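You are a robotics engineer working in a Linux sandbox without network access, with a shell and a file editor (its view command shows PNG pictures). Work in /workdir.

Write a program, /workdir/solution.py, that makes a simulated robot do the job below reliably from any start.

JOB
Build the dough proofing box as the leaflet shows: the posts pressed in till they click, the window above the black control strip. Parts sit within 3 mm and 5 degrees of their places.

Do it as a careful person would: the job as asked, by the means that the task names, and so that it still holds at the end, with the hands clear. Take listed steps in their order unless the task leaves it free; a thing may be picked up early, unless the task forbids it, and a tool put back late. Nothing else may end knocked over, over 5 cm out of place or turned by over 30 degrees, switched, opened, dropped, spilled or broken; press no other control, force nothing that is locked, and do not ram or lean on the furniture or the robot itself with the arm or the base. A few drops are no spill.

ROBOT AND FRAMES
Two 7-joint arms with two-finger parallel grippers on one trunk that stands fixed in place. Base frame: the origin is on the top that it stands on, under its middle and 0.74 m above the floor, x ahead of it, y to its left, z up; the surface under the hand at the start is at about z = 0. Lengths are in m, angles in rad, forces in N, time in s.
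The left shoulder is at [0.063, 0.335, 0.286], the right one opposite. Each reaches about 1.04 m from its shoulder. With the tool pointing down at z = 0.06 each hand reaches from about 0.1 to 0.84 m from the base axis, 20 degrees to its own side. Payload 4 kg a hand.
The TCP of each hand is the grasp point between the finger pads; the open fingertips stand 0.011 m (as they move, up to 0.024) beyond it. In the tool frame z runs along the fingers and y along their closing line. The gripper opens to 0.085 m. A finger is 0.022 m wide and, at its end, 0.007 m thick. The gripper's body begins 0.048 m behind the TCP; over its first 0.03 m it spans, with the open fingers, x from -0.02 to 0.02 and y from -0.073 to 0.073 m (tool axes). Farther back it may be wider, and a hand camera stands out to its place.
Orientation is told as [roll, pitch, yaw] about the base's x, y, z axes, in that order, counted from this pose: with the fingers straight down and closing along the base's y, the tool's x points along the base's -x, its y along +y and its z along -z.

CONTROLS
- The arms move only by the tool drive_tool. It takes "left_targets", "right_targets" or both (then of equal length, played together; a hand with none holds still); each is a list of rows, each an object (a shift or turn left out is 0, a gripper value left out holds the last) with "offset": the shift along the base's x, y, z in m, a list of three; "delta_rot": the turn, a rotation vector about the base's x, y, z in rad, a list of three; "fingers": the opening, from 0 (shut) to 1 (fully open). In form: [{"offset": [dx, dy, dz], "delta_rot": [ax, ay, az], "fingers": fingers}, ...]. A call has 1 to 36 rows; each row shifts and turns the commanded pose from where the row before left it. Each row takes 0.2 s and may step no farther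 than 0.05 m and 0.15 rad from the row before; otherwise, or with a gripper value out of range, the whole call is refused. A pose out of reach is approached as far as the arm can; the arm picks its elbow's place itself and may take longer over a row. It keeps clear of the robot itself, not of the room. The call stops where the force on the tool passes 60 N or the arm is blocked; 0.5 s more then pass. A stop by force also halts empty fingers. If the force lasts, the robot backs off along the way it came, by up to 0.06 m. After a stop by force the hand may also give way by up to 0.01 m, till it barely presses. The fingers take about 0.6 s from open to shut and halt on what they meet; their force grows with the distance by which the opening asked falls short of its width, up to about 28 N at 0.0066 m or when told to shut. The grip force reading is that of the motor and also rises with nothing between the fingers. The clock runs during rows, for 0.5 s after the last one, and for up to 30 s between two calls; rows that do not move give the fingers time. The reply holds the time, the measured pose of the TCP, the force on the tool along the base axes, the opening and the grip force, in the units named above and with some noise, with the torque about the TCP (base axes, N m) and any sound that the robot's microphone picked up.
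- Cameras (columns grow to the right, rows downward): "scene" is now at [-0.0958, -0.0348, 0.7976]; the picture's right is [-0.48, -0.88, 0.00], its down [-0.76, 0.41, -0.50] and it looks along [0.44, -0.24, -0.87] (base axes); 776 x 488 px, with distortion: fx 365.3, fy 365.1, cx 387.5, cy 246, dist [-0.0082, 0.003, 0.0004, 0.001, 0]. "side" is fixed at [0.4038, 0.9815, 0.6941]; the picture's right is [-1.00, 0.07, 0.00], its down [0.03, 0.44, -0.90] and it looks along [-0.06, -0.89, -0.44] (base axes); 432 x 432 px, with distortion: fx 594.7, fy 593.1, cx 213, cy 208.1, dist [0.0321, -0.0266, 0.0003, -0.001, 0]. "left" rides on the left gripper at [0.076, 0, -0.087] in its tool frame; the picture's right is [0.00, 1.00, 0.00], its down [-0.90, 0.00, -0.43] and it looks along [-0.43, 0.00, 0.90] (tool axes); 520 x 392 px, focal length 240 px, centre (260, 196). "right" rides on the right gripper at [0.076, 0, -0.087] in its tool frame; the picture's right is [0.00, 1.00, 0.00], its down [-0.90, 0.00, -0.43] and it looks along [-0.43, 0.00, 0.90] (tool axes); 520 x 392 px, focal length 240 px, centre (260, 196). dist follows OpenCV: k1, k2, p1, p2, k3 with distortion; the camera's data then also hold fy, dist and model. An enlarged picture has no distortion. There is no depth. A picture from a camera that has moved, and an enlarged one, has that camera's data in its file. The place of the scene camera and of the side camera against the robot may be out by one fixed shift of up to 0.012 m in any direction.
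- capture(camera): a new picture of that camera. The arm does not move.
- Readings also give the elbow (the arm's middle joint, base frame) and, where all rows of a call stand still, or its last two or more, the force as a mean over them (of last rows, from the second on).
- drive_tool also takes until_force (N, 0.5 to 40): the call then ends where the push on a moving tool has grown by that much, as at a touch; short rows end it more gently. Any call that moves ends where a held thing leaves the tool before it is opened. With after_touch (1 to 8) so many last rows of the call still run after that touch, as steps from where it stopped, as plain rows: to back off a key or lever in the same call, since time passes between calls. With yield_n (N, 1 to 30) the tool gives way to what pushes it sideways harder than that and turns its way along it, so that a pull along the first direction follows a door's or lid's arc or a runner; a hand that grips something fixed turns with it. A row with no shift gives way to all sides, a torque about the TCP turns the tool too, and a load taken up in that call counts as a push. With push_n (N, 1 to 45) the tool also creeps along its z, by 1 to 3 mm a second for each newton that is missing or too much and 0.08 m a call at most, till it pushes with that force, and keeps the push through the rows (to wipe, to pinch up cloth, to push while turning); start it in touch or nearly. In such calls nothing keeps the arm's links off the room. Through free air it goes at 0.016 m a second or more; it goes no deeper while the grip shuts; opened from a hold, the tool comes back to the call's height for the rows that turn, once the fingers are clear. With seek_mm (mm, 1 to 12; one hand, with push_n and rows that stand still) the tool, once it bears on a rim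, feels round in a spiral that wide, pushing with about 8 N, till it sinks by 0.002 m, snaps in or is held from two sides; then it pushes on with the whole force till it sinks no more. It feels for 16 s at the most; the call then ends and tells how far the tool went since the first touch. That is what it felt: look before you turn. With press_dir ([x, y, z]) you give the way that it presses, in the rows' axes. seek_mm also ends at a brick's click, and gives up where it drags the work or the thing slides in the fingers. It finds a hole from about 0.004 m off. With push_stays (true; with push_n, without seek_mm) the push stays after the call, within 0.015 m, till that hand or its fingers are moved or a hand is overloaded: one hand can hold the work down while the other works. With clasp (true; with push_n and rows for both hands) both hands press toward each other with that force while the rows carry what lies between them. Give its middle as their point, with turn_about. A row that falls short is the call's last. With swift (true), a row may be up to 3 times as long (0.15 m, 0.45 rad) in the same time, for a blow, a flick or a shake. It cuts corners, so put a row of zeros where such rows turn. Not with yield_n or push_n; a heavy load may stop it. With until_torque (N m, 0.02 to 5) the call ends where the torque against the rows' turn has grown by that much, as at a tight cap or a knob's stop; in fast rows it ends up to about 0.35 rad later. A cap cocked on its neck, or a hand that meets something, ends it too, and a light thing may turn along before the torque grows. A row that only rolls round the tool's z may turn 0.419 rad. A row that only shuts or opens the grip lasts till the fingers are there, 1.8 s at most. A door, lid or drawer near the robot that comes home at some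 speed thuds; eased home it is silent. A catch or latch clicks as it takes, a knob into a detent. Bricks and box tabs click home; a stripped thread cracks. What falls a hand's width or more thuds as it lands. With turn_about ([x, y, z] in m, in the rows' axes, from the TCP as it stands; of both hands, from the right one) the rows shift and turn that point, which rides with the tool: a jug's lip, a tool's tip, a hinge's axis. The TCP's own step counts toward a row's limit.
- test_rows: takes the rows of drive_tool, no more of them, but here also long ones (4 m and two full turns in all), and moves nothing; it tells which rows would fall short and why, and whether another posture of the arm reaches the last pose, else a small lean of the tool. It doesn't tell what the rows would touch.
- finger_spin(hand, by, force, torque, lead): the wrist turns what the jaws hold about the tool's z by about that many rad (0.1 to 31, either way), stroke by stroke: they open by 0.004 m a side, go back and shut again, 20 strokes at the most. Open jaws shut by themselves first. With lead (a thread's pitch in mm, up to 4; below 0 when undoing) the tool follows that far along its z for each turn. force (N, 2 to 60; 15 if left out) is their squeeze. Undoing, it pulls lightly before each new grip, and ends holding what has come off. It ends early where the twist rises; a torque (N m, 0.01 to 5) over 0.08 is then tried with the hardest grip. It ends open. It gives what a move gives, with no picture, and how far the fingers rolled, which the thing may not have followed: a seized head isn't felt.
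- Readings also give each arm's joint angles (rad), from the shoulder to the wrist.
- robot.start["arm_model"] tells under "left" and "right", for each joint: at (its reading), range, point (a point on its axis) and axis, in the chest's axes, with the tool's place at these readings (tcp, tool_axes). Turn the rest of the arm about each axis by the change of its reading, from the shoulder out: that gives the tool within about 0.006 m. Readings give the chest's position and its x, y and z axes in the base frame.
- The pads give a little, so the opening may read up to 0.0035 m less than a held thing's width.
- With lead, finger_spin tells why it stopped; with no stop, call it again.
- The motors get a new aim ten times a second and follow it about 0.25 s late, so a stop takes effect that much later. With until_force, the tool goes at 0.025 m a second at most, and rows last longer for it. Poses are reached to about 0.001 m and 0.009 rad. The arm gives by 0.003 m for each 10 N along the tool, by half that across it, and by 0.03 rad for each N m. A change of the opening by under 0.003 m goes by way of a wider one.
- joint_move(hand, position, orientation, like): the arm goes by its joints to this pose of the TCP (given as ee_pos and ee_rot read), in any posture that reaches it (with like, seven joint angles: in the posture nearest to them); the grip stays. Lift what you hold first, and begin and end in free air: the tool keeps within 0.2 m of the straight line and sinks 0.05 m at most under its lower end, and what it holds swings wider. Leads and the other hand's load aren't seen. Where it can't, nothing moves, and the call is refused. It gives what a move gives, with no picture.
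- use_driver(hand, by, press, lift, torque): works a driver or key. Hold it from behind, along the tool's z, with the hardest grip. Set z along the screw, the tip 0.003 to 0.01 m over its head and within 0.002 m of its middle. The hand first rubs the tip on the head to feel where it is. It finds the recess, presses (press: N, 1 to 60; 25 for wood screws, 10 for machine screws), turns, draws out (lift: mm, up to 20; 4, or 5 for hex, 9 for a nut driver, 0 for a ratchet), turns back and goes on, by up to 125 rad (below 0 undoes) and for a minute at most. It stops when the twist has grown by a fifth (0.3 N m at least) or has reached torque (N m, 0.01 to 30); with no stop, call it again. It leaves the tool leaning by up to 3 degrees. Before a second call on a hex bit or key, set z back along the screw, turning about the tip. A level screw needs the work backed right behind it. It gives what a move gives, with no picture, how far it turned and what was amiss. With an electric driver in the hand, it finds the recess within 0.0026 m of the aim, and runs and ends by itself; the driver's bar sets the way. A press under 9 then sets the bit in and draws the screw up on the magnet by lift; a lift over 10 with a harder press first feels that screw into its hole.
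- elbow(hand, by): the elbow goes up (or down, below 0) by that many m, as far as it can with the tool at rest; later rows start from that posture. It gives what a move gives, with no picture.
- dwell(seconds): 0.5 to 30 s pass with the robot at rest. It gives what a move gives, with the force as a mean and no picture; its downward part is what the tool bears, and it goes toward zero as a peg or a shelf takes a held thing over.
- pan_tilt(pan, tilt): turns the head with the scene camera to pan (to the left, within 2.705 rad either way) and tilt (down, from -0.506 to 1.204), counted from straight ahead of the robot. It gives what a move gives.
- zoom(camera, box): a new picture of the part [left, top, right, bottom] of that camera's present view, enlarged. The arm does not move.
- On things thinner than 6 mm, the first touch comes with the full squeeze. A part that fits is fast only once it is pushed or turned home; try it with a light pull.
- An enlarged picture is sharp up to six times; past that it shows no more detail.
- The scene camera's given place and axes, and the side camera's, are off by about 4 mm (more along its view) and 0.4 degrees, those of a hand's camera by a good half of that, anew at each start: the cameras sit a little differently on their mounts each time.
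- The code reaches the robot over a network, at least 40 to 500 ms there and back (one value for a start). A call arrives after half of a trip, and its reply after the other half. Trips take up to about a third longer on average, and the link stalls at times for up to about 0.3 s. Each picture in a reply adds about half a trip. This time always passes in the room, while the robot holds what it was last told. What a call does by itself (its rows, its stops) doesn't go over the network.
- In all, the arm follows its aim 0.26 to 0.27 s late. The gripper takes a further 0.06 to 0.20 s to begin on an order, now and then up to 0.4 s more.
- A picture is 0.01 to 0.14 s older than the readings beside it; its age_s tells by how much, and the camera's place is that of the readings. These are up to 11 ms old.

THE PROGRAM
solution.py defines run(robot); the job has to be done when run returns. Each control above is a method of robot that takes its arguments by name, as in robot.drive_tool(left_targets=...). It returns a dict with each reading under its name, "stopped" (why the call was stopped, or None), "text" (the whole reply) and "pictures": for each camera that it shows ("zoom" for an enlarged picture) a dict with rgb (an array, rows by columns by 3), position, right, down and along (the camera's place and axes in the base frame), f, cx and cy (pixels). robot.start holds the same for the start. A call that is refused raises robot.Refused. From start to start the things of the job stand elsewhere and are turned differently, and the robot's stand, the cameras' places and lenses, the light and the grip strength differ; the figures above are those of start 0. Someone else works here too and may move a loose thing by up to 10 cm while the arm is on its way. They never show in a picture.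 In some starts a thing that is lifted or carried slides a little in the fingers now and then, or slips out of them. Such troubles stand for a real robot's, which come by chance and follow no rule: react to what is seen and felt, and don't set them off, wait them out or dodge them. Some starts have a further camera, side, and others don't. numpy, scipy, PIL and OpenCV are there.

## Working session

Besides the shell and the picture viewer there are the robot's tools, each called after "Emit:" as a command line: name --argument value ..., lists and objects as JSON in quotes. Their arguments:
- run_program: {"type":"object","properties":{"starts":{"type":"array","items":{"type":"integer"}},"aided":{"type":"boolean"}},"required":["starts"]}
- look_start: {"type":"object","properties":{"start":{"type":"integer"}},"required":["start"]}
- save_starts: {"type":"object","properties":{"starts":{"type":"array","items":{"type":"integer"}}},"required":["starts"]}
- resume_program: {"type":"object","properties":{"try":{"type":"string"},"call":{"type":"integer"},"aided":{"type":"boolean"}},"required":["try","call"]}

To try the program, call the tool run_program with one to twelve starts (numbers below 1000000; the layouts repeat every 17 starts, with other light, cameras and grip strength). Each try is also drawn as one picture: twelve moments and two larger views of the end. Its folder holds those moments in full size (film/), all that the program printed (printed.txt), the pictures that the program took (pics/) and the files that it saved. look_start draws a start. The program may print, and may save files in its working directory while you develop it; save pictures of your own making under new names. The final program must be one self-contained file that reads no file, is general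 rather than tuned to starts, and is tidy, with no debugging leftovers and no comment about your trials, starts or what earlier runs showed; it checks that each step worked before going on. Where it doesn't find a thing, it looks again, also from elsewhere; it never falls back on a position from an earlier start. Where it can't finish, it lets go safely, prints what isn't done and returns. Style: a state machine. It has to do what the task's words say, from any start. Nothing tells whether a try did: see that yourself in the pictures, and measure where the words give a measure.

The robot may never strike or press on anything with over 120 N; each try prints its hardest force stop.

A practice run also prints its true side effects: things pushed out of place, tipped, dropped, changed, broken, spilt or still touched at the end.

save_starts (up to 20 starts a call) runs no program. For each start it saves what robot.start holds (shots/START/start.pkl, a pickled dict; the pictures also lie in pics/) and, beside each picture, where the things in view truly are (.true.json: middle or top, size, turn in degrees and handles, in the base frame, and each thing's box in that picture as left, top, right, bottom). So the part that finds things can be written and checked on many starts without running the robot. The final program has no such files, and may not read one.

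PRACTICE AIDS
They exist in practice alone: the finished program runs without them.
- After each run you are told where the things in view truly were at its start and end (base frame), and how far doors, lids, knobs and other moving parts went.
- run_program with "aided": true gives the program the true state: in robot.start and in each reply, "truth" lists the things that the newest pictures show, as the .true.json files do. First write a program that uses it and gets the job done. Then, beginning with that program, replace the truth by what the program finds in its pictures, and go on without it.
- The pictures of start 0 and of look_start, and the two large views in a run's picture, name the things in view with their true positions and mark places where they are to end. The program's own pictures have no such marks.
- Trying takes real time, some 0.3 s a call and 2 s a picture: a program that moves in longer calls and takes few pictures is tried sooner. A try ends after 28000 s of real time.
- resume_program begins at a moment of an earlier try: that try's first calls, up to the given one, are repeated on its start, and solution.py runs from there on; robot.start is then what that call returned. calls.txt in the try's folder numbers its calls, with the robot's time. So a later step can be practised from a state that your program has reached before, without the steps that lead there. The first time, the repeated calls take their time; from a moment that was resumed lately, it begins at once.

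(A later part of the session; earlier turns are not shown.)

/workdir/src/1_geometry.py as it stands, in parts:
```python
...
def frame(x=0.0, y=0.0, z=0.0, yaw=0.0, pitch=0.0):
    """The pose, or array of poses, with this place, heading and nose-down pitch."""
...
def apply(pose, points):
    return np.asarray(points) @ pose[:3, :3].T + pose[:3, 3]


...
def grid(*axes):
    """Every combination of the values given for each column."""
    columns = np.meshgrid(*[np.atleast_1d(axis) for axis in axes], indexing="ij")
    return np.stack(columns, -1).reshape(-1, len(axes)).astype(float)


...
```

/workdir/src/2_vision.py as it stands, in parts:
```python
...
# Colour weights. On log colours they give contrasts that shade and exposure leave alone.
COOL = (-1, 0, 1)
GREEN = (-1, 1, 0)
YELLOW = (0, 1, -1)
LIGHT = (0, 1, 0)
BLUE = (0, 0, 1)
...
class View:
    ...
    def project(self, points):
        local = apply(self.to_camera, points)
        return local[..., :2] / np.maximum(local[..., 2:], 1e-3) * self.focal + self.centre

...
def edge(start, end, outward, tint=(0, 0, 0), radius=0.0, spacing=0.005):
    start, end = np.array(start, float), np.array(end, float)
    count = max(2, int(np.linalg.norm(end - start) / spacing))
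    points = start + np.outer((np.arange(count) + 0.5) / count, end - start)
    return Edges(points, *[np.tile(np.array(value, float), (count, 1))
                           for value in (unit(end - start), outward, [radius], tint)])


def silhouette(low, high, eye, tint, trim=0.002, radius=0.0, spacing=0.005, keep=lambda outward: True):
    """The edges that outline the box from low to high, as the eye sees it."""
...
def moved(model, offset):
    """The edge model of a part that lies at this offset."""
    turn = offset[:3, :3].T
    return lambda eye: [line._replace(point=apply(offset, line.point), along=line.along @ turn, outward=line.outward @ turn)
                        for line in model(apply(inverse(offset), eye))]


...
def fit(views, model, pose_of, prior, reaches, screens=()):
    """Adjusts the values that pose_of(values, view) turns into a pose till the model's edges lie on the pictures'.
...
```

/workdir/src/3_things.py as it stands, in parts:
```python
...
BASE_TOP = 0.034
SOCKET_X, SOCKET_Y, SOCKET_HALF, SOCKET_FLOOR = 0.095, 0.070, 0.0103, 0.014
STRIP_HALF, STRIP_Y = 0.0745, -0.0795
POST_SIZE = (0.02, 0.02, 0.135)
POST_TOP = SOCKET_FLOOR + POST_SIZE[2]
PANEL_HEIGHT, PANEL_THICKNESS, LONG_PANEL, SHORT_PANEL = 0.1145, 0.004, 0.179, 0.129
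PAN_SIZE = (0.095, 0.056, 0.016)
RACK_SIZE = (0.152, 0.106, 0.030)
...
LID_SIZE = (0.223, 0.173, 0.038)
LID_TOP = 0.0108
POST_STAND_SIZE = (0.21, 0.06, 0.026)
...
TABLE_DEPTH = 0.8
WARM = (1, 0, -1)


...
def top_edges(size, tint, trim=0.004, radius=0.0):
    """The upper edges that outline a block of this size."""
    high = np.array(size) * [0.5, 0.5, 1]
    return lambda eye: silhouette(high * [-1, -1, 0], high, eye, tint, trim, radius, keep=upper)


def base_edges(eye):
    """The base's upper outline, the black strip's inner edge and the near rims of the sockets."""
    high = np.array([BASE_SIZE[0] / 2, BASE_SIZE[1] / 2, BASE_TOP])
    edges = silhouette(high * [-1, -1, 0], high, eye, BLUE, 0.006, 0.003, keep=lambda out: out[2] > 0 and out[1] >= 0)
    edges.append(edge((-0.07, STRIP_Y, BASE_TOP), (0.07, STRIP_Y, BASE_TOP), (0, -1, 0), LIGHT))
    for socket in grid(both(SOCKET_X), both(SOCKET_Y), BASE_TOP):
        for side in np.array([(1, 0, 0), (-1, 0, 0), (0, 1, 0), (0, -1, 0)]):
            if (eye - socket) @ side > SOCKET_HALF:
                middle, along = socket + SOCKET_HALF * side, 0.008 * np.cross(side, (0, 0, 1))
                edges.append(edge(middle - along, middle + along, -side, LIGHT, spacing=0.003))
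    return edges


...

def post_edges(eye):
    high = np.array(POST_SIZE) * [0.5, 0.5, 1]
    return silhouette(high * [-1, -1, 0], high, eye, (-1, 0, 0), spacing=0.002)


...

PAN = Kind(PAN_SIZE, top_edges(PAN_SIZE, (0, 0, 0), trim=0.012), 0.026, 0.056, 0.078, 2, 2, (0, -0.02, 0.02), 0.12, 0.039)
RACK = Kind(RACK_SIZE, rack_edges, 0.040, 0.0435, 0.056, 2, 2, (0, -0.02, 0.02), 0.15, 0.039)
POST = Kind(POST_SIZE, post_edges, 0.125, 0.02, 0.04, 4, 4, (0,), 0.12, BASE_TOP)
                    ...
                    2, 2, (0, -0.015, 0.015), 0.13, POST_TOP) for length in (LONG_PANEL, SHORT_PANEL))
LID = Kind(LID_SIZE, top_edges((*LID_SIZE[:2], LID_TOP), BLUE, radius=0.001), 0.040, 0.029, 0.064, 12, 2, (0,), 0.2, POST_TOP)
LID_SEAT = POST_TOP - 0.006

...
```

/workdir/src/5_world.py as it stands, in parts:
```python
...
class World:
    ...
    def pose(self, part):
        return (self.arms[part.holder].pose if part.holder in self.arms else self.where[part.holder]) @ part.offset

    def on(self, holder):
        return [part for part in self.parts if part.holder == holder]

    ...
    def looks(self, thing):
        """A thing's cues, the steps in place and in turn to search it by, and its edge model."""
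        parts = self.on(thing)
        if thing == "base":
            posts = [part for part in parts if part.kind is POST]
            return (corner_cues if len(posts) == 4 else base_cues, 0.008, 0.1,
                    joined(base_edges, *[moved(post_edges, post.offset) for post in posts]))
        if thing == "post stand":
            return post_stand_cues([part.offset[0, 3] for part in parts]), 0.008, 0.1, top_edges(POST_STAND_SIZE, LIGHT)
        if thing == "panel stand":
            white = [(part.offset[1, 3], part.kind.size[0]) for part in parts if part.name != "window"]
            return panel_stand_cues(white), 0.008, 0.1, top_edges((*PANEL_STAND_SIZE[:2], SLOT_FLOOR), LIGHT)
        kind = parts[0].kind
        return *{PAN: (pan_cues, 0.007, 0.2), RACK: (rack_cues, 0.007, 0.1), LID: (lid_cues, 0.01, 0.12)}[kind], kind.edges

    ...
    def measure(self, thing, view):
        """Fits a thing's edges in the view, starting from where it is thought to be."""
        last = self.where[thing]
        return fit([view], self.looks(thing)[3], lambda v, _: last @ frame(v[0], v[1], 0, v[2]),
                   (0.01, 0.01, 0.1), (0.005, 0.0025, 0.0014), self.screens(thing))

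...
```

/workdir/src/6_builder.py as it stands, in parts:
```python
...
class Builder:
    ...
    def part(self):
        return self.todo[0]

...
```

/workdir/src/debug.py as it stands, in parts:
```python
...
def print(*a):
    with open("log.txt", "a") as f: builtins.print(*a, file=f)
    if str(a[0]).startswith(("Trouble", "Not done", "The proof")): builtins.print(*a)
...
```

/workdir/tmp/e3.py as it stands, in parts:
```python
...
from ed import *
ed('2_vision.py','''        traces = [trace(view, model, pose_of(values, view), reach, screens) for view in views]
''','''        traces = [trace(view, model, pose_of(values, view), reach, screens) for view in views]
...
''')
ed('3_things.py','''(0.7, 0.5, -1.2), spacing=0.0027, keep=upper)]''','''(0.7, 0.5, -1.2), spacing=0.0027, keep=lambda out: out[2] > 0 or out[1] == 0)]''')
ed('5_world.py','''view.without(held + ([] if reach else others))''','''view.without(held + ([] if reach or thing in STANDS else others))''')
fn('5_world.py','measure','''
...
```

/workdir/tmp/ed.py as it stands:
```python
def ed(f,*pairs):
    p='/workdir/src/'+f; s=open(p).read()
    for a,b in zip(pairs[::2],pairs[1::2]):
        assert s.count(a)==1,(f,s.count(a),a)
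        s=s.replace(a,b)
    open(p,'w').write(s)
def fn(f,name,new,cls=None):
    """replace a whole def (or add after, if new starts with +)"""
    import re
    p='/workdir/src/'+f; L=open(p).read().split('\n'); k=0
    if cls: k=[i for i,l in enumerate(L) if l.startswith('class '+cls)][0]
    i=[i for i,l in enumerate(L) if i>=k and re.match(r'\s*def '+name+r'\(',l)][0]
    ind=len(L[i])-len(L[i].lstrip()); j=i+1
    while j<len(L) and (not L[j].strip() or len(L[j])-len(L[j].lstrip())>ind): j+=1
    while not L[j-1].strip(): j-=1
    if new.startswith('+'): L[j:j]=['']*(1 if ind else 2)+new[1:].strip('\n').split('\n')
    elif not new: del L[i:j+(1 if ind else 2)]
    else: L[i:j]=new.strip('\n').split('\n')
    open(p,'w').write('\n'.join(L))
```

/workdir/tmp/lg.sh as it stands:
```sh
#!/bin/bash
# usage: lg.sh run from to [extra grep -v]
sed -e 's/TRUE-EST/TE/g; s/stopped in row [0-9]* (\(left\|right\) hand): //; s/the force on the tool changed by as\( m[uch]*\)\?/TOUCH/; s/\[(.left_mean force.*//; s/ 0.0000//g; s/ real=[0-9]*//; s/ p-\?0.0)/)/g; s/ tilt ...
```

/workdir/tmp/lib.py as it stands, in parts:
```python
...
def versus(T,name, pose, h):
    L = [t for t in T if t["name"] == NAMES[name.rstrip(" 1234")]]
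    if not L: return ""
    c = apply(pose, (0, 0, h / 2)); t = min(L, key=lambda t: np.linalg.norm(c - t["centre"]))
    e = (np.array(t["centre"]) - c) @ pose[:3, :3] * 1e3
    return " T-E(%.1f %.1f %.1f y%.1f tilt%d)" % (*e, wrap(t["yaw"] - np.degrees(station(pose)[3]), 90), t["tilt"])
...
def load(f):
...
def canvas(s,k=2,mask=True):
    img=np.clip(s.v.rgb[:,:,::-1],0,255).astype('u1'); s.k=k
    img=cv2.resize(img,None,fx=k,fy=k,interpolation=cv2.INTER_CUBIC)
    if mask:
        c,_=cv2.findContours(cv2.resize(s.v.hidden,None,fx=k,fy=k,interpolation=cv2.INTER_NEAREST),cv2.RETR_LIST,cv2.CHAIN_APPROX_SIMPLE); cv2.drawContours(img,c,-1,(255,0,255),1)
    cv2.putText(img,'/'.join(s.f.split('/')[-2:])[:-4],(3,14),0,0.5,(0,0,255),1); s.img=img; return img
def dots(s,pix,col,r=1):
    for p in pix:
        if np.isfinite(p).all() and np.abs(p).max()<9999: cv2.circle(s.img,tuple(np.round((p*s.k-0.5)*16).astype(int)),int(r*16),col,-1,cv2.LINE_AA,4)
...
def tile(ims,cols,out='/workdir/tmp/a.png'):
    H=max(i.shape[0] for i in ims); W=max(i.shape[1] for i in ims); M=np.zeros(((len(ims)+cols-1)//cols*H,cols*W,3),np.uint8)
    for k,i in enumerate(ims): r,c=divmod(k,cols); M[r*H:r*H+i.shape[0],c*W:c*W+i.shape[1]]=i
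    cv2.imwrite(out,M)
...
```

View /workdir/tmp/b.png

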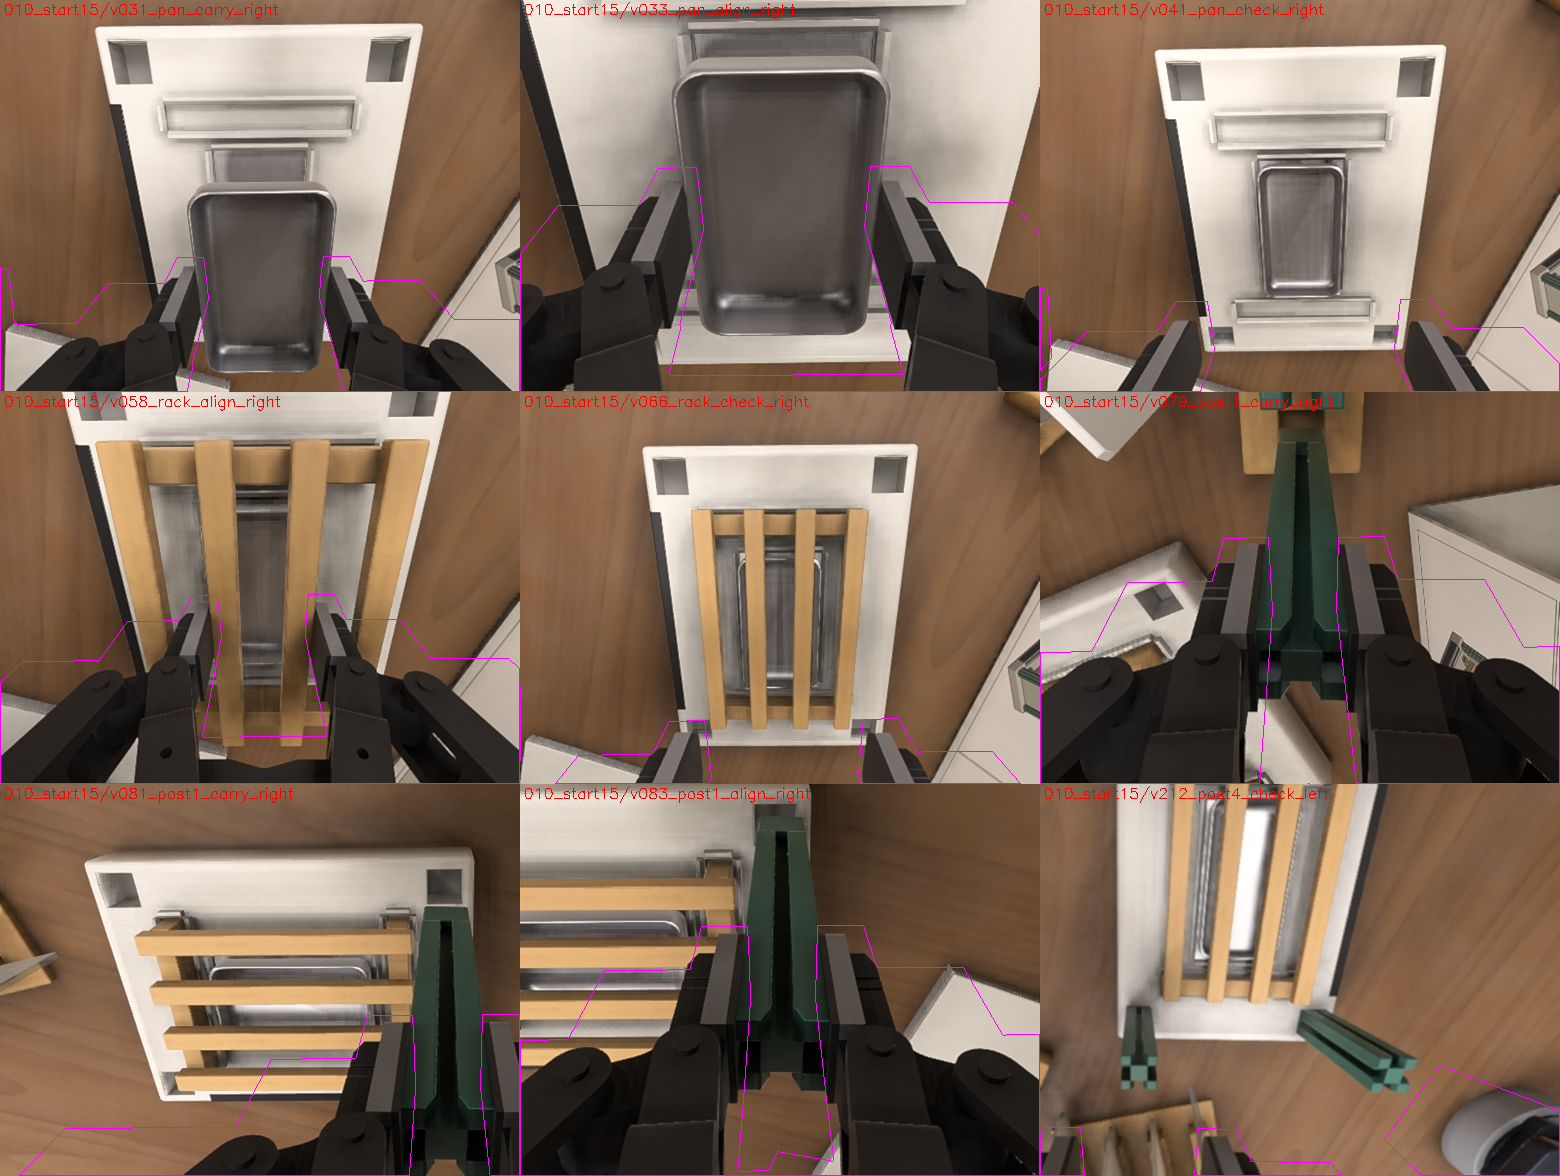

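View /workdir/tmp/a.png

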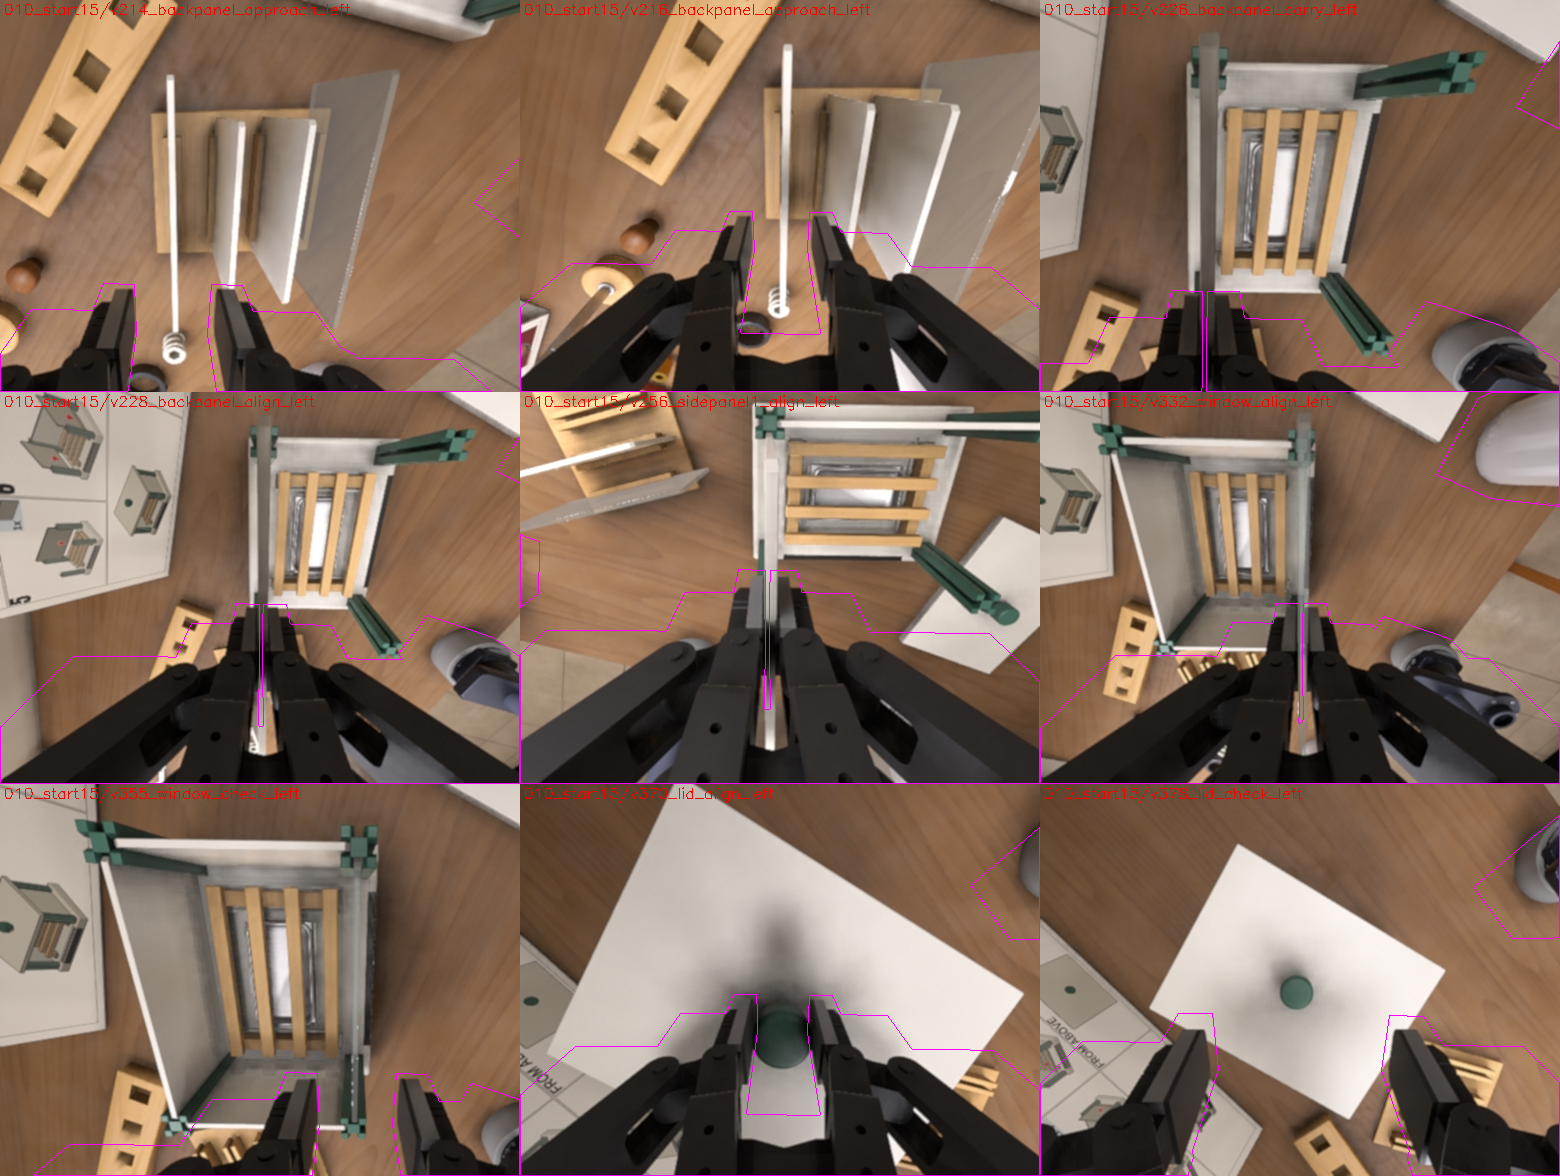

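```bash
cd /workdir && tmp/lg.sh 010_start5 18 80 | head -50; echo; tmp/lg.sh 010_start9 18 50 | head -40; head -c 1500 runs/010_start5/calls.txt | tail -c 600
```

```text
 #19 measure pan 1.00/34 [-0.2 -0.2 -1.8] TE(-0.4 0.1 0.0 y-0.8)
 #21 r (0.3696 -0.5143 0.0252 y102.9 p-0.2) F [0.4, -0.4, -0.8] op 0.078 
 #25 r (0.3689 -0.5129 0.0271 y102.9 p0.1) F [-0.5, 1.0, -0.6] op 0.056 
 #26 r (0.3703 -0.5134 0.0622 y102.9 p0.3) F [-0.4, 1.0, -0.1] op 0.0 the held thing left the tool; the comma 
#26 t=59 LOST pan
#30 t=61 SEARCH pan
 #31 find pan None 0.94 (0.3589 -0.5130 y-79.7) TE(2.8 9.8 0.0 y2.7)
 plan right grip (0.0000 0.0260 y180.0) seat (0.0000 0.0340 y-0.0) cost 0.54
#31 t=61 APPROACH pan
 #33 measure pan 0.85/29 [ 3. 3.1 51.8] TE(0.1 6.7 0.0 y-0.2)
 #33 find pan 0.025 0.90 (0.3689 -0.5135 y-76.9) TE(0.5 0.0 0.0 y-0.1)
 #33 measure pan 1.00/34 [ 0.3 -0. 8.1] TE(0.2 0.0 0.0 y-0.6)
 #35 measure pan 1.00/34 [-0.1 -0. -1.6] TE(0.3 0.1 0.0 y-0.5)
 #37 r (0.3685 -0.5131 0.0256 y103.2 p-0.1) F [0.4, 0.9, -0.6] op 0.0779 
 #41 r (0.3695 -0.5137 0.0269 y103.2 p0.1) F [-0.2, 0.5, 0.1] op 0.0559 
#42 t=78 CARRY pan
 #43 hold 0.83/15 [ -1.3 0.4 -22.3 0. 0.2] before TE(0.4 0.2 -0.3 y-0.2) after TE(0.4 0.2 -0.3 y-0.2)
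 #44 r (0.3944 -0.0682 0.1244 y67.8 p-0.1) F [-0.8, 1.6, -0.9] op 0.0 the held thing left the tool; the comm 
#44 t=82 LOST pan
#48 t=84 SEARCH pan
 #49 find pan None 0.44 NO
 #51 find pan None 0.41 NO
 #53 find pan None 0.43 NO
 #56 find pan None 0.40 NO
 #59 find pan None 0.42 NO
 #62 find pan None 0.40 NO
 #66 find pan None 0.36 NO
 #68 find pan None 0.47 NO
 #71 find pan None 0.43 NO
Trouble: can't find: pan
#71 t=142 GIVE_UP pan
Not done: pan, rack, post 1, post 2, post 3, post 4, back panel, side panel 1, side panel 2, window, lid

 #19 find base 0.025 0.66 (0.3780 -0.2408 y-86.9) TE(0.5 4.0 0.5 y-1.1)
 mount 1.00/502 [ 1.78 -1.11 -6.26 -0.9 2.18 -0.36] TE(0.2 -0.1 0.5 y-0.2)
 plan right grip (0.0000 0.0260 y180.0) seat (0.0000 0.0340 y-0.0) cost 0.23
#19 t=51 APPROACH pan
 #21 measure pan 0.62/21 [-3.2 2.5 6.8] TE(0.9 4.1 0.0 y-0.7)
 #21 find pan 0.025 0.78 (0.4106 -0.7090 y174.3) TE(-0.5 1.0 0.0 y-0.3)
 #21 measure pan 1.00/34 [-1.3 0.8 7.4] TE(0.8 0.2 0.0 y-0.7)
 #23 measure pan 1.00/34 [ 0. -0.1 0.1] TE(0.8 0.4 0.0 y-0.7)
 #25 r (0.4128 -0.7103 0.0245 y-5.2 p0.2) F [0.4, 0.4, 0.0] op 0.0781 
 #29 r (0.4118 -0.7095 0.0263 y-5.2 p-0.3) F [0.1, 0.5, -1.2] op 0.0561 
#30 t=68 CARRY pan
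 #31 hold 1.00/18 [-1.8 -1.3 -3.8 -0. 0.6] before TE(0.4 0.3 -0.2 y0.2) after TE(0.4 0.3 -0.2 y0.2)
 #33 measure base 1.00/105 [-0.5 0.1 -0. ] TE(0.7 -0.1 0.5 y-0.2)
#33 t=74 ALIGN pan
 #35 hold 0.80/16 [ 0.4 -7.3 44.9 0. 0.4] before TE(0.9 -0.2 -4.0 y-0.3) after TE(0.9 -0.2 -4.0 y-0.3)
 #40 r (0.3822 -0.2410 0.0640 y92.2 p-0.4) F [0.1, -0.1, 0.6] op 0.0561 TOUCH 
 over seat 23.6 []
#41 t=83 CARRY pan
 #42 hold 0.85/17 [ 0.9 -7.4 48.9 0. 0.3] before TE(0.8 -0.3 -3.6 y-0.2) after TE(0.8 -0.3 -3.6 y-0.2)
 #44 measure base 1.00/105 [-0. -0.1 0.1] TE(0.7 -0.0 0.5 y-0.2)
#44 t=85 ALIGN pan
 #46 hold 0.89/16 [-0.6 -8. 28.7 0. 0.3] before TE(0.9 -0.2 -3.4 y-0.2) after TE(0.9 -0.2 -3.4 y-0.2)
.5 s drive_tool
43 77.6 s zoom
44 82.2 s drive_tool
45 82.3 s capture
46 84.2 s drive_tool
47 84.3 s capture
48 84.5 s capture
49 84.6 s capture
50 88.8 s drive_tool
51 88.9 s capture
52 93.4 s drive_tool
53 93.5 s capture
54 98.8 s drive_tool
55 101.2 s joint_move
56 101.3 s capture
57 107.1 s drive_tool
58 111.0 s drive_tool
59 111.2 s capture
60 117.0 s drive_tool
61 119.0 s drive_tool
62 119.0 s capture
63 122.7 s drive_tool
64 126.3 s drive_tool
65 129.7 s joint_move
66 129.8 s capture
67 135.0 s drive_tool
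68 135.2 s capture
69 139.5 s drive_tool
70 141.8 s joint_move
71 141.9 s capture
```

```bash
cd /workdir && tmp/lg.sh 010_start15 212 290 "find\|APPROACH" | head -70
```

```text
 #212 measure base 0.89/365 [-0.3 0.2 0.5] TE(-1.7 -1.4 0.5 y-0.6)
 #212 measure base 0.87/291 [-4.6 2.7 27.3] TE(-1.8 -1.5 0.5 y-0.7)
 #212 measure base 0.87/306 [-7. 6. 72.1] TE(-1.7 -1.3 0.5 y-0.7)
 placed post 4 TE(-1.6 0.7 1.5 y-0.6)
 plan left grip (0.0000 0.1060 y0.0) seat (0.0000 0.0700 0.0340 y-0.0) cost 0.06
 #214 measure panel stand 1.00/34 [ 4.1 -0.7 23.3] TE(-3.4 0.4 0.0 y-0.7)
 #216 measure panel stand 1.00/31 [-0.1 -0.1 2.6] TE(-3.3 0.5 0.0 y-0.8)
 #218 l (0.3747 0.1929 0.1137 y-57.7 p-0.2) F [0.2, -0.4, -0.2] op 0.032 
 #222 l (0.3765 0.1916 0.1144 y-58.2 p0.2) F [1.4, -0.1, 0.4] op 0.0039 
#223 t=372 CARRY back panel
 #224 hold 1.00/36 [ 0.1 2.4 46.5 0. -0. ] before TE(-2.8 -0.1 -0.4 y0.2) after TE(-2.8 -0.1 -0.4 y0.2)
 #226 measure base 0.81/348 [-0. -1.3 0.3] TE(-1.7 -0.2 0.5 y-0.6)
 #226 measure base 0.78/288 [-5.5 -2.7 47.9] TE(-1.7 -0.3 0.5 y-0.5)
 #226 measure base 0.18/94 [ -1.6 0.8 -13.6] TE(130.6 39.8 0.5 y16.9)
#226 t=378 ALIGN back panel
 #228 hold 0.97/35 [ 0.1 -2. 47. 0. -0. ] before TE(-1.8 0.0 0.1 y0.3) after TE(-1.8 0.0 0.1 y0.3)
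 #233 l (0.4139 -0.0913 0.2494 y-71.4 p0.2) F [-1.3, -0.9, -1.2] op 0.0039 
 #234 l (0.4146 -0.0902 0.2150 y-71.4 p0.5) F [-1.0, -0.2, -1.7] op 0.0039 
 #235 l (0.4141 -0.0901 0.1809 y-71.4 p-0.2) F [-0.6, -0.4, -1.5] op 0.0039 
 #236 l (0.4141 -0.0897 0.1470 y-71.2 p0.1) F [-2.0, -0.8, -0.6] op 0.0039 
 #237 l (0.4149 -0.0905 0.1406 y-71.4 p0.3) F [-0.6, -0.1, 1.3] op 0.0039 TOUCH [('heard', 'snap')]
 over seat 0.2 ['snap']
 #238 l (0.4149 -0.0905 0.1406 y-71.4 p0.3) F [0.6, -0.4, -0.2] op 0.0319 
 #240 measure base 0.83/580 [-0.1 0.4 -2. ] TE(-1.5 -0.5 0.5 y-0.5)
 #240 measure base 0.83/581 [-0.8 1.6 -2. ] TE(-1.5 -0.5 0.5 y-0.5)
 #240 measure base 0.84/555 [-1.4 2.9 -6. ] TE(-1.5 -0.5 0.5 y-0.5)
 placed back panel TE(-2.0 0.3 -0.3 y-0.5)
 plan left grip (0.0000 0.1060 y0.0) seat (-0.0950 0.0340 y90.0) cost 0.18
 #242 measure panel stand 1.00/45 [-0.6 -1.5 5.4] TE(-2.3 0.7 0.0 y-0.1)
 #244 measure panel stand 1.00/32 [ 0. -0.3 0.6] TE(-2.4 1.0 0.0 y-0.2)
 #246 l (0.3401 0.1695 0.1136 y-57.6 p0.1) F [0.1, 0.1, -1.1] op 0.0319 
 #250 l (0.3389 0.1700 0.1136 y-57.6) F [0.4, -0.3, 0.4] op 0.0041 
#251 t=416 CARRY side panel 1
 #252 hold 0.94/81 [-1.1 4.2 19.2 0. -0.1] before TE(-2.6 0.2 -0.1 y-0.4) after TE(-2.6 0.2 -0.1 y-0.4)
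 #254 measure base 0.81/369 [-0.5 0.8 1.8] TE(-1.1 -1.3 0.5 y-0.6)
 #254 measure base 0.89/340 [4.5 0.2 0.6] TE(-0.9 -1.3 0.5 y-0.6)
 #254 measure base 0.88/340 [ 3.9 1.4 -3.6] TE(-0.9 -1.3 0.5 y-0.6)
#254 t=423 ALIGN side panel 1
 #256 hold 0.77/66 [ 0.7 -2.4 -40. -0. -0.6] before TE(-2.3 -0.2 0.2 y0.2) after TE(-2.3 -0.2 0.2 y0.2)
 #261 l (0.3187 -0.0221 0.2545 y18.3 p0.2) F [-0.1, 0.7, 0.6] op 0.0041 TOUCH 
 over seat 134.8 []
#262 t=432 CARRY side panel 1
 #263 hold 0.98/86 [ 1.3 0.7 39.1 0. -0.6] before TE(-2.3 -0.2 -0.0 y0.2) after TE(-2.3 -0.2 -0.0 y0.2)
 #265 measure base 0.83/377 [0.3 0.2 1.2] TE(-1.2 -1.5 0.5 y-0.6)
 #265 measure base 0.82/371 [3.4 0.2 1.2] TE(-1.2 -1.5 0.5 y-0.6)
 #265 measure base 0.82/368 [ 4.1 -1.1 -3. ] TE(-1.2 -1.5 0.5 y-0.6)
#265 t=435 ALIGN side panel 1
 #267 hold 0.56/47 [ 2.6 1.3 -12.4 -0. -0.6] before TE(-1.8 0.0 0.2 y0.3) after TE(-1.8 0.0 0.2 y0.3)
 #270 l (0.3196 -0.0222 0.2541 y18.3 p0.3) F [-1.2, 0.6, 1.0] op 0.0041 TOUCH 
 over seat 134.5 []
#271 t=442 CARRY side panel 1
 #272 hold 0.57/48 [ 0.4 -0.3 -80.6 -0. -0.4] before TE(-1.9 -0.0 0.2 y0.1) after TE(-1.9 -0.0 0.2 y0.1)
 #274 measure base 0.82/370 [-0.1 -0.1 0.1] TE(-1.1 -1.4 0.5 y-0.6)
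 #274 measure base 0.81/363 [ 5. -0.7 0.2] TE(-1.1 -1.4 0.5 y-0.6)
 #274 measure base 0.81/370 [ 1.8 -0.7 -4.1] TE(-1.1 -1.4 0.5 y-0.6)
#274 t=445 ALIGN side panel 1
 #276 hold 0.88/76 [ 1.6 11.6 41.7 0. 0.3] before TE(-3.0 -0.1 0.5 y0.2) after TE(-3.0 -0.1 0.5 y0.2)
 #281 l (0.3191 -0.0210 0.2513 y18.5 p0.2) F [1.6, 2.5, 5.9] op 0.0041 
 #282 l (0.3182 -0.0207 0.2124 y18.5 p-0.3) F [1.5, 2.9, 0.4] op 0.0041 
 #283 l (0.3187 -0.0212 0.1806 y18.7 p-0.2) F [3.8, 7.3, 3.2] op 0.0041 
 #284 l (0.3180 -0.0213 0.1468 y18.6 p-0.2) F [3.0, 7.0, 2.5] op 0.0041 
 #285 l (0.3181 -0.0212 0.1396 y18.4 p-0.1) F [1.6, 0.4, 0.3] op 0.0041 TOUCH 
 over seat 0.0 []
 #286 l (0.3181 -0.0212 0.1395 y18.4 p-0.1) F [-0.4, 0.4, 0.2] op 0.0321 
 #288 measure base 0.84/513 [ 0.1 -0.3 3.6] TE(-1.2 -1.1 0.5 y-0.8)
 #288 measure base 0.90/473 [2. 2.2 2.9] TE(-1.2 -1.1 0.5 y-0.8)
 #288 measure base 0.83/498 [ 2.6 0.9 -0.5] TE(-1.2 -1.1 0.5 y-0.8)
 placed side panel 1 TE(-0.4 1.1 -0.3 y-0.8)
 plan left grip (0.0000 0.1060 y0.0) seat (0.0950 0.0340 y90.0) cost 0.20
 #290 measure panel stand 1.00/50 [-0.7 -1.1 10.8] TE(-2.2 1.2 0.0 y-0.8)
```

```bash
cd /workdir && cat > tmp/t.py <<'E'
exec(open('/workdir/tmp/lib.py').read())
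ims=[]
def crop(s,p,r=65):
    c=(s.v.project(np.array([p]))[0]*s.k).astype(int); R=int(r*s.k); im=cv2.copyMakeBorder(s.img,R,R,R,R,0)
    return im[c[1]:c[1]+2*R,c[0]:c[0]+2*R]
def bright(s): s.img[:]=(255*(s.img/255.)**0.55).astype('u1')
for tag in ('010_start15:079','010_start9:','010_start15:176'):
    try: s=load(tag)
    except Exception as e: continue
    if s.part.kind is not POST: continue
    canvas(s,4,False); bright(s); P=s.w.pose(s.part)
    for z in (0.135,0.0):
        dots(s,s.v.project(apply(P,grid((-0.01,-0.005,0,0.005,0.01),(-0.01,-0.005,0,0.005,0.01),z))),(0,0,255),1.5)
    ims+= [crop(s,apply(P,(0,0,0.135)),50),crop(s,apply(P,(0,0,0.0)),50)]
s=load('010_start15:096'); canvas(s,4,False); bright(s); P=s.w.pose(s.part)
dots(s,s.v.project(apply(P,grid((-0.01,-0.005,0,0.005,0.01),(-0.01,-0.005,0,0.005,0.01),0.135))),(0,0,255),1.5); ims.append(crop(s,apply(P,(0,0,0.135)),50))
s=load('010_start15:355'); canvas(s,4,False); bright(s)
for p in s.w.on('base'):
    if p.kind is POST and len(ims)<6:
        P=s.w.pose(p); ims.append(crop(s,apply(P,(0,0,0.135)),50))
tile(ims,3)
E
python3 tmp/t.py
```

```text
(no output)
```

View /workdir/tmp/a.png

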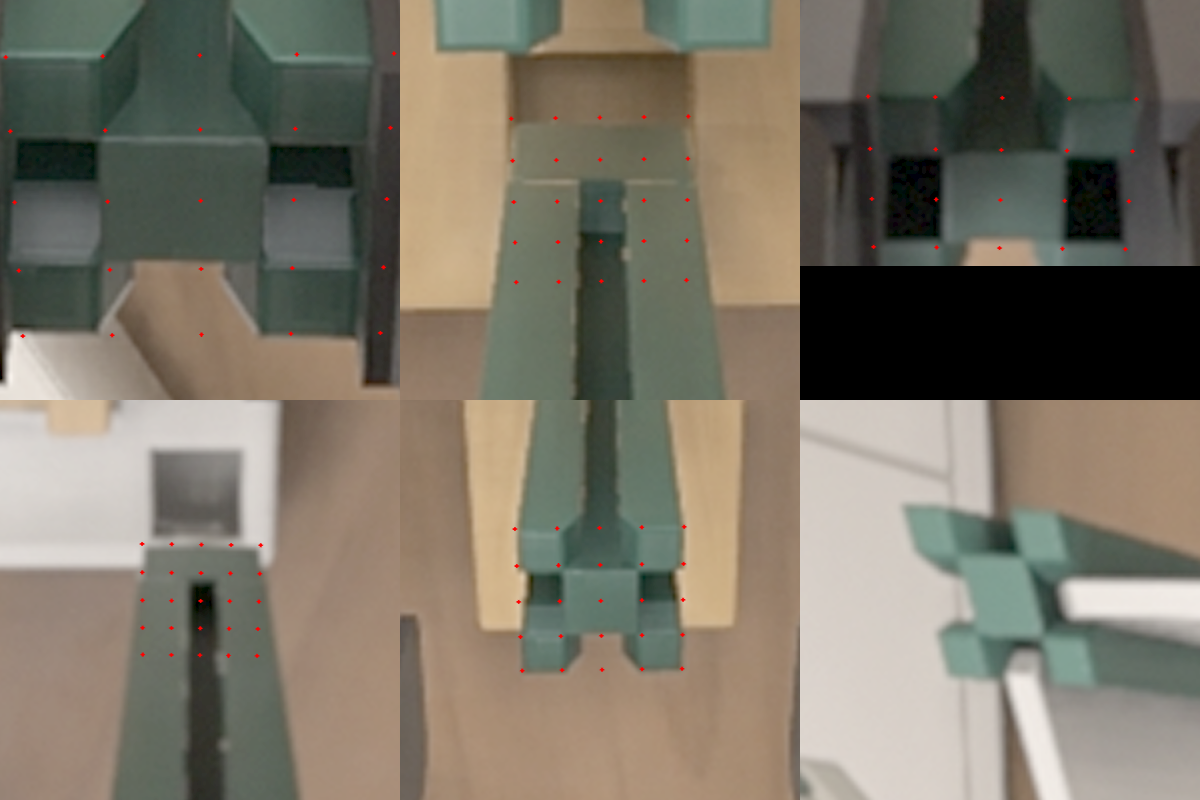

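```bash
cd /workdir && cat > tmp/e1.py <<'E'
exec(open('/workdir/tmp/ed.py').read())
f='3_things.py'
fn(f,'post_edges','''
def post_edges(eye, buried=0.0):
    """A post's sides, the corner blocks and the core at its top, and its foot unless that is buried."""
    half, top, tint = POST_SIZE[0] / 2, POST_SIZE[2], (-1, 0, 0)
    edges = silhouette((-half, -half, buried), (half, half, top), eye, tint, spacing=0.004, keep=lambda out: out[2] == 0)
    for side in SIDES:
        along, up = np.cross(side, (0, 0, 1)), np.array([0, 0, top])
        spans = [(half * side + up, *span) for span in ((-0.009, -0.0055), (0.0055, 0.009)) if eye @ side < half]
        spans += [(POST_CORE * side + up, -0.003, 0.003)] * bool(eye @ side < -0.02)
        spans += [(0.0094 * side, -0.008, 0.008)] * bool(eye @ side > 0.02 and not buried)
        edges += [edge(middle + first * along, middle + last * along, side, tint, spacing=0.001) for middle, first, last in spans]
    return edges


def pan_edges(eye):
    """The pan's rounded rim, or its bottom on the sides whose sloping wall the eye sees."""
    straight = np.array([*(np.array(PAN_SIZE[:2]) / 2 - PAN_ROUNDING), 0])
    edges = []
    for angle in np.radians(np.arange(0, 360, 30)):
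        side, along = np.round(frame(yaw=angle)[:3, :2].T, 6)
        middle = straight * np.sign(side) + PAN_ROUNDING * side + [0, 0, PAN_SIZE[2]]
        if (eye - middle) @ (side - [0, 0, 0.17]) > 0:
            middle += -0.0025 * side - [0, 0, 0.015]
        reach = along * (0.002 if along[:2].all() else np.abs(along) @ straight)
        edges.append(edge(middle - reach, middle + reach, side, spacing=0.003))
    return edges


def lid_edges(eye):
    high = np.array([LID_SIZE[0] / 2, LID_SIZE[1] / 2, LID_TOP])
    return silhouette((-high[0], -high[1], LID_PLUG), high, eye, BLUE, 0.004)
''')
ed(f,'POST_SIZE = (0.02, 0.02, 0.135)','POST_SIZE, POST_CORE = (0.0197, 0.0197, 0.135), 0.0043',
 'PAN_SIZE = (0.095, 0.056, 0.016)','PAN_SIZE, PAN_ROUNDING = (0.095, 0.056, 0.016), 0.009',
 'LID_TOP = 0.0108','LID_PLUG, LID_TOP = 0.008, 0.0108',
 'WARM = (1, 0, -1)\n','SIDES = np.array([(1, 0, 0), (-1, 0, 0), (0, 1, 0), (0, -1, 0)])\n',
 'for side in np.array([(1, 0, 0), (-1, 0, 0), (0, 1, 0), (0, -1, 0)]):','for side in SIDES:',
 'top_edges(PAN_SIZE, (0, 0, 0), trim=0.012), 0.026','pan_edges, 0.022',
 'rack_edges, 0.040, 0.0435, 0.056','rack_edges, 0.039, 0.0435, 0.050',
 'top_edges((*LID_SIZE[:2], LID_TOP), BLUE, radius=0.001)','lid_edges',
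 'LID_SEAT = POST_TOP - 0.006','LID_SEAT = POST_TOP - LID_PLUG')
ed('2_vision.py','COOL = (-1, 0, 1)\n','COOL = (-1, 0, 1)\nWARM = (1, 0, -1)\n')
ed('5_world.py','moved(post_edges, post.offset)','moved(lambda eye: post_edges(eye, BASE_TOP - SOCKET_FLOOR), post.offset)')
E
python3 tmp/e1.py; cat > tmp/t.py <<'E'
exec(open('/workdir/tmp/lib.py').read())
ims=[]
for tag in ('357','359'):
    s=load('010_start15:'+tag); r=s.w.measure('lid',s.v); print(tag,r.support,r.count,r.values*1e3,versus(s.T,'lid',r.pose,0.038))
    ims.append(canvas(s,1.5)); edges(s,lid_edges,r.pose,0.003)
for tag in ('370','378'):
    s=load('010_start15:'+tag); P=s.w.pose(s.part)
    r=fit([s.v],lid_edges,lambda v,_:P@frame(*v),(0.003,0.003,0.005,0.03),(0.006,0.003,0.0012)); print(tag,r.support,r.count,r.values*1e3,versus(s.T,'lid',r.pose,0.038))
    ims.append(canvas(s,1.5)); edges(s,lid_edges,r.pose,0.003)
tile(ims,2)
E
python3 tmp/t.py
```

```text
357 1.0 123 [-6.836 -1.98  18.961]  T-E(0.3 1.8 0.0 y-0.4 tilt0)
359 1.0 90 [0.041 0.581 0.264]  T-E(0.1 1.3 0.0 y-0.5 tilt0)
370 1.0 78 [ 0.826  0.94  -0.442 -0.452]  T-E(-0.4 0.2 0.3 y-0.5 tilt1)
378 1.0 125 [ 0.529  0.573 -1.63   4.453]  T-E(-0.8 0.2 -0.4 y-1.0 tilt0)
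```

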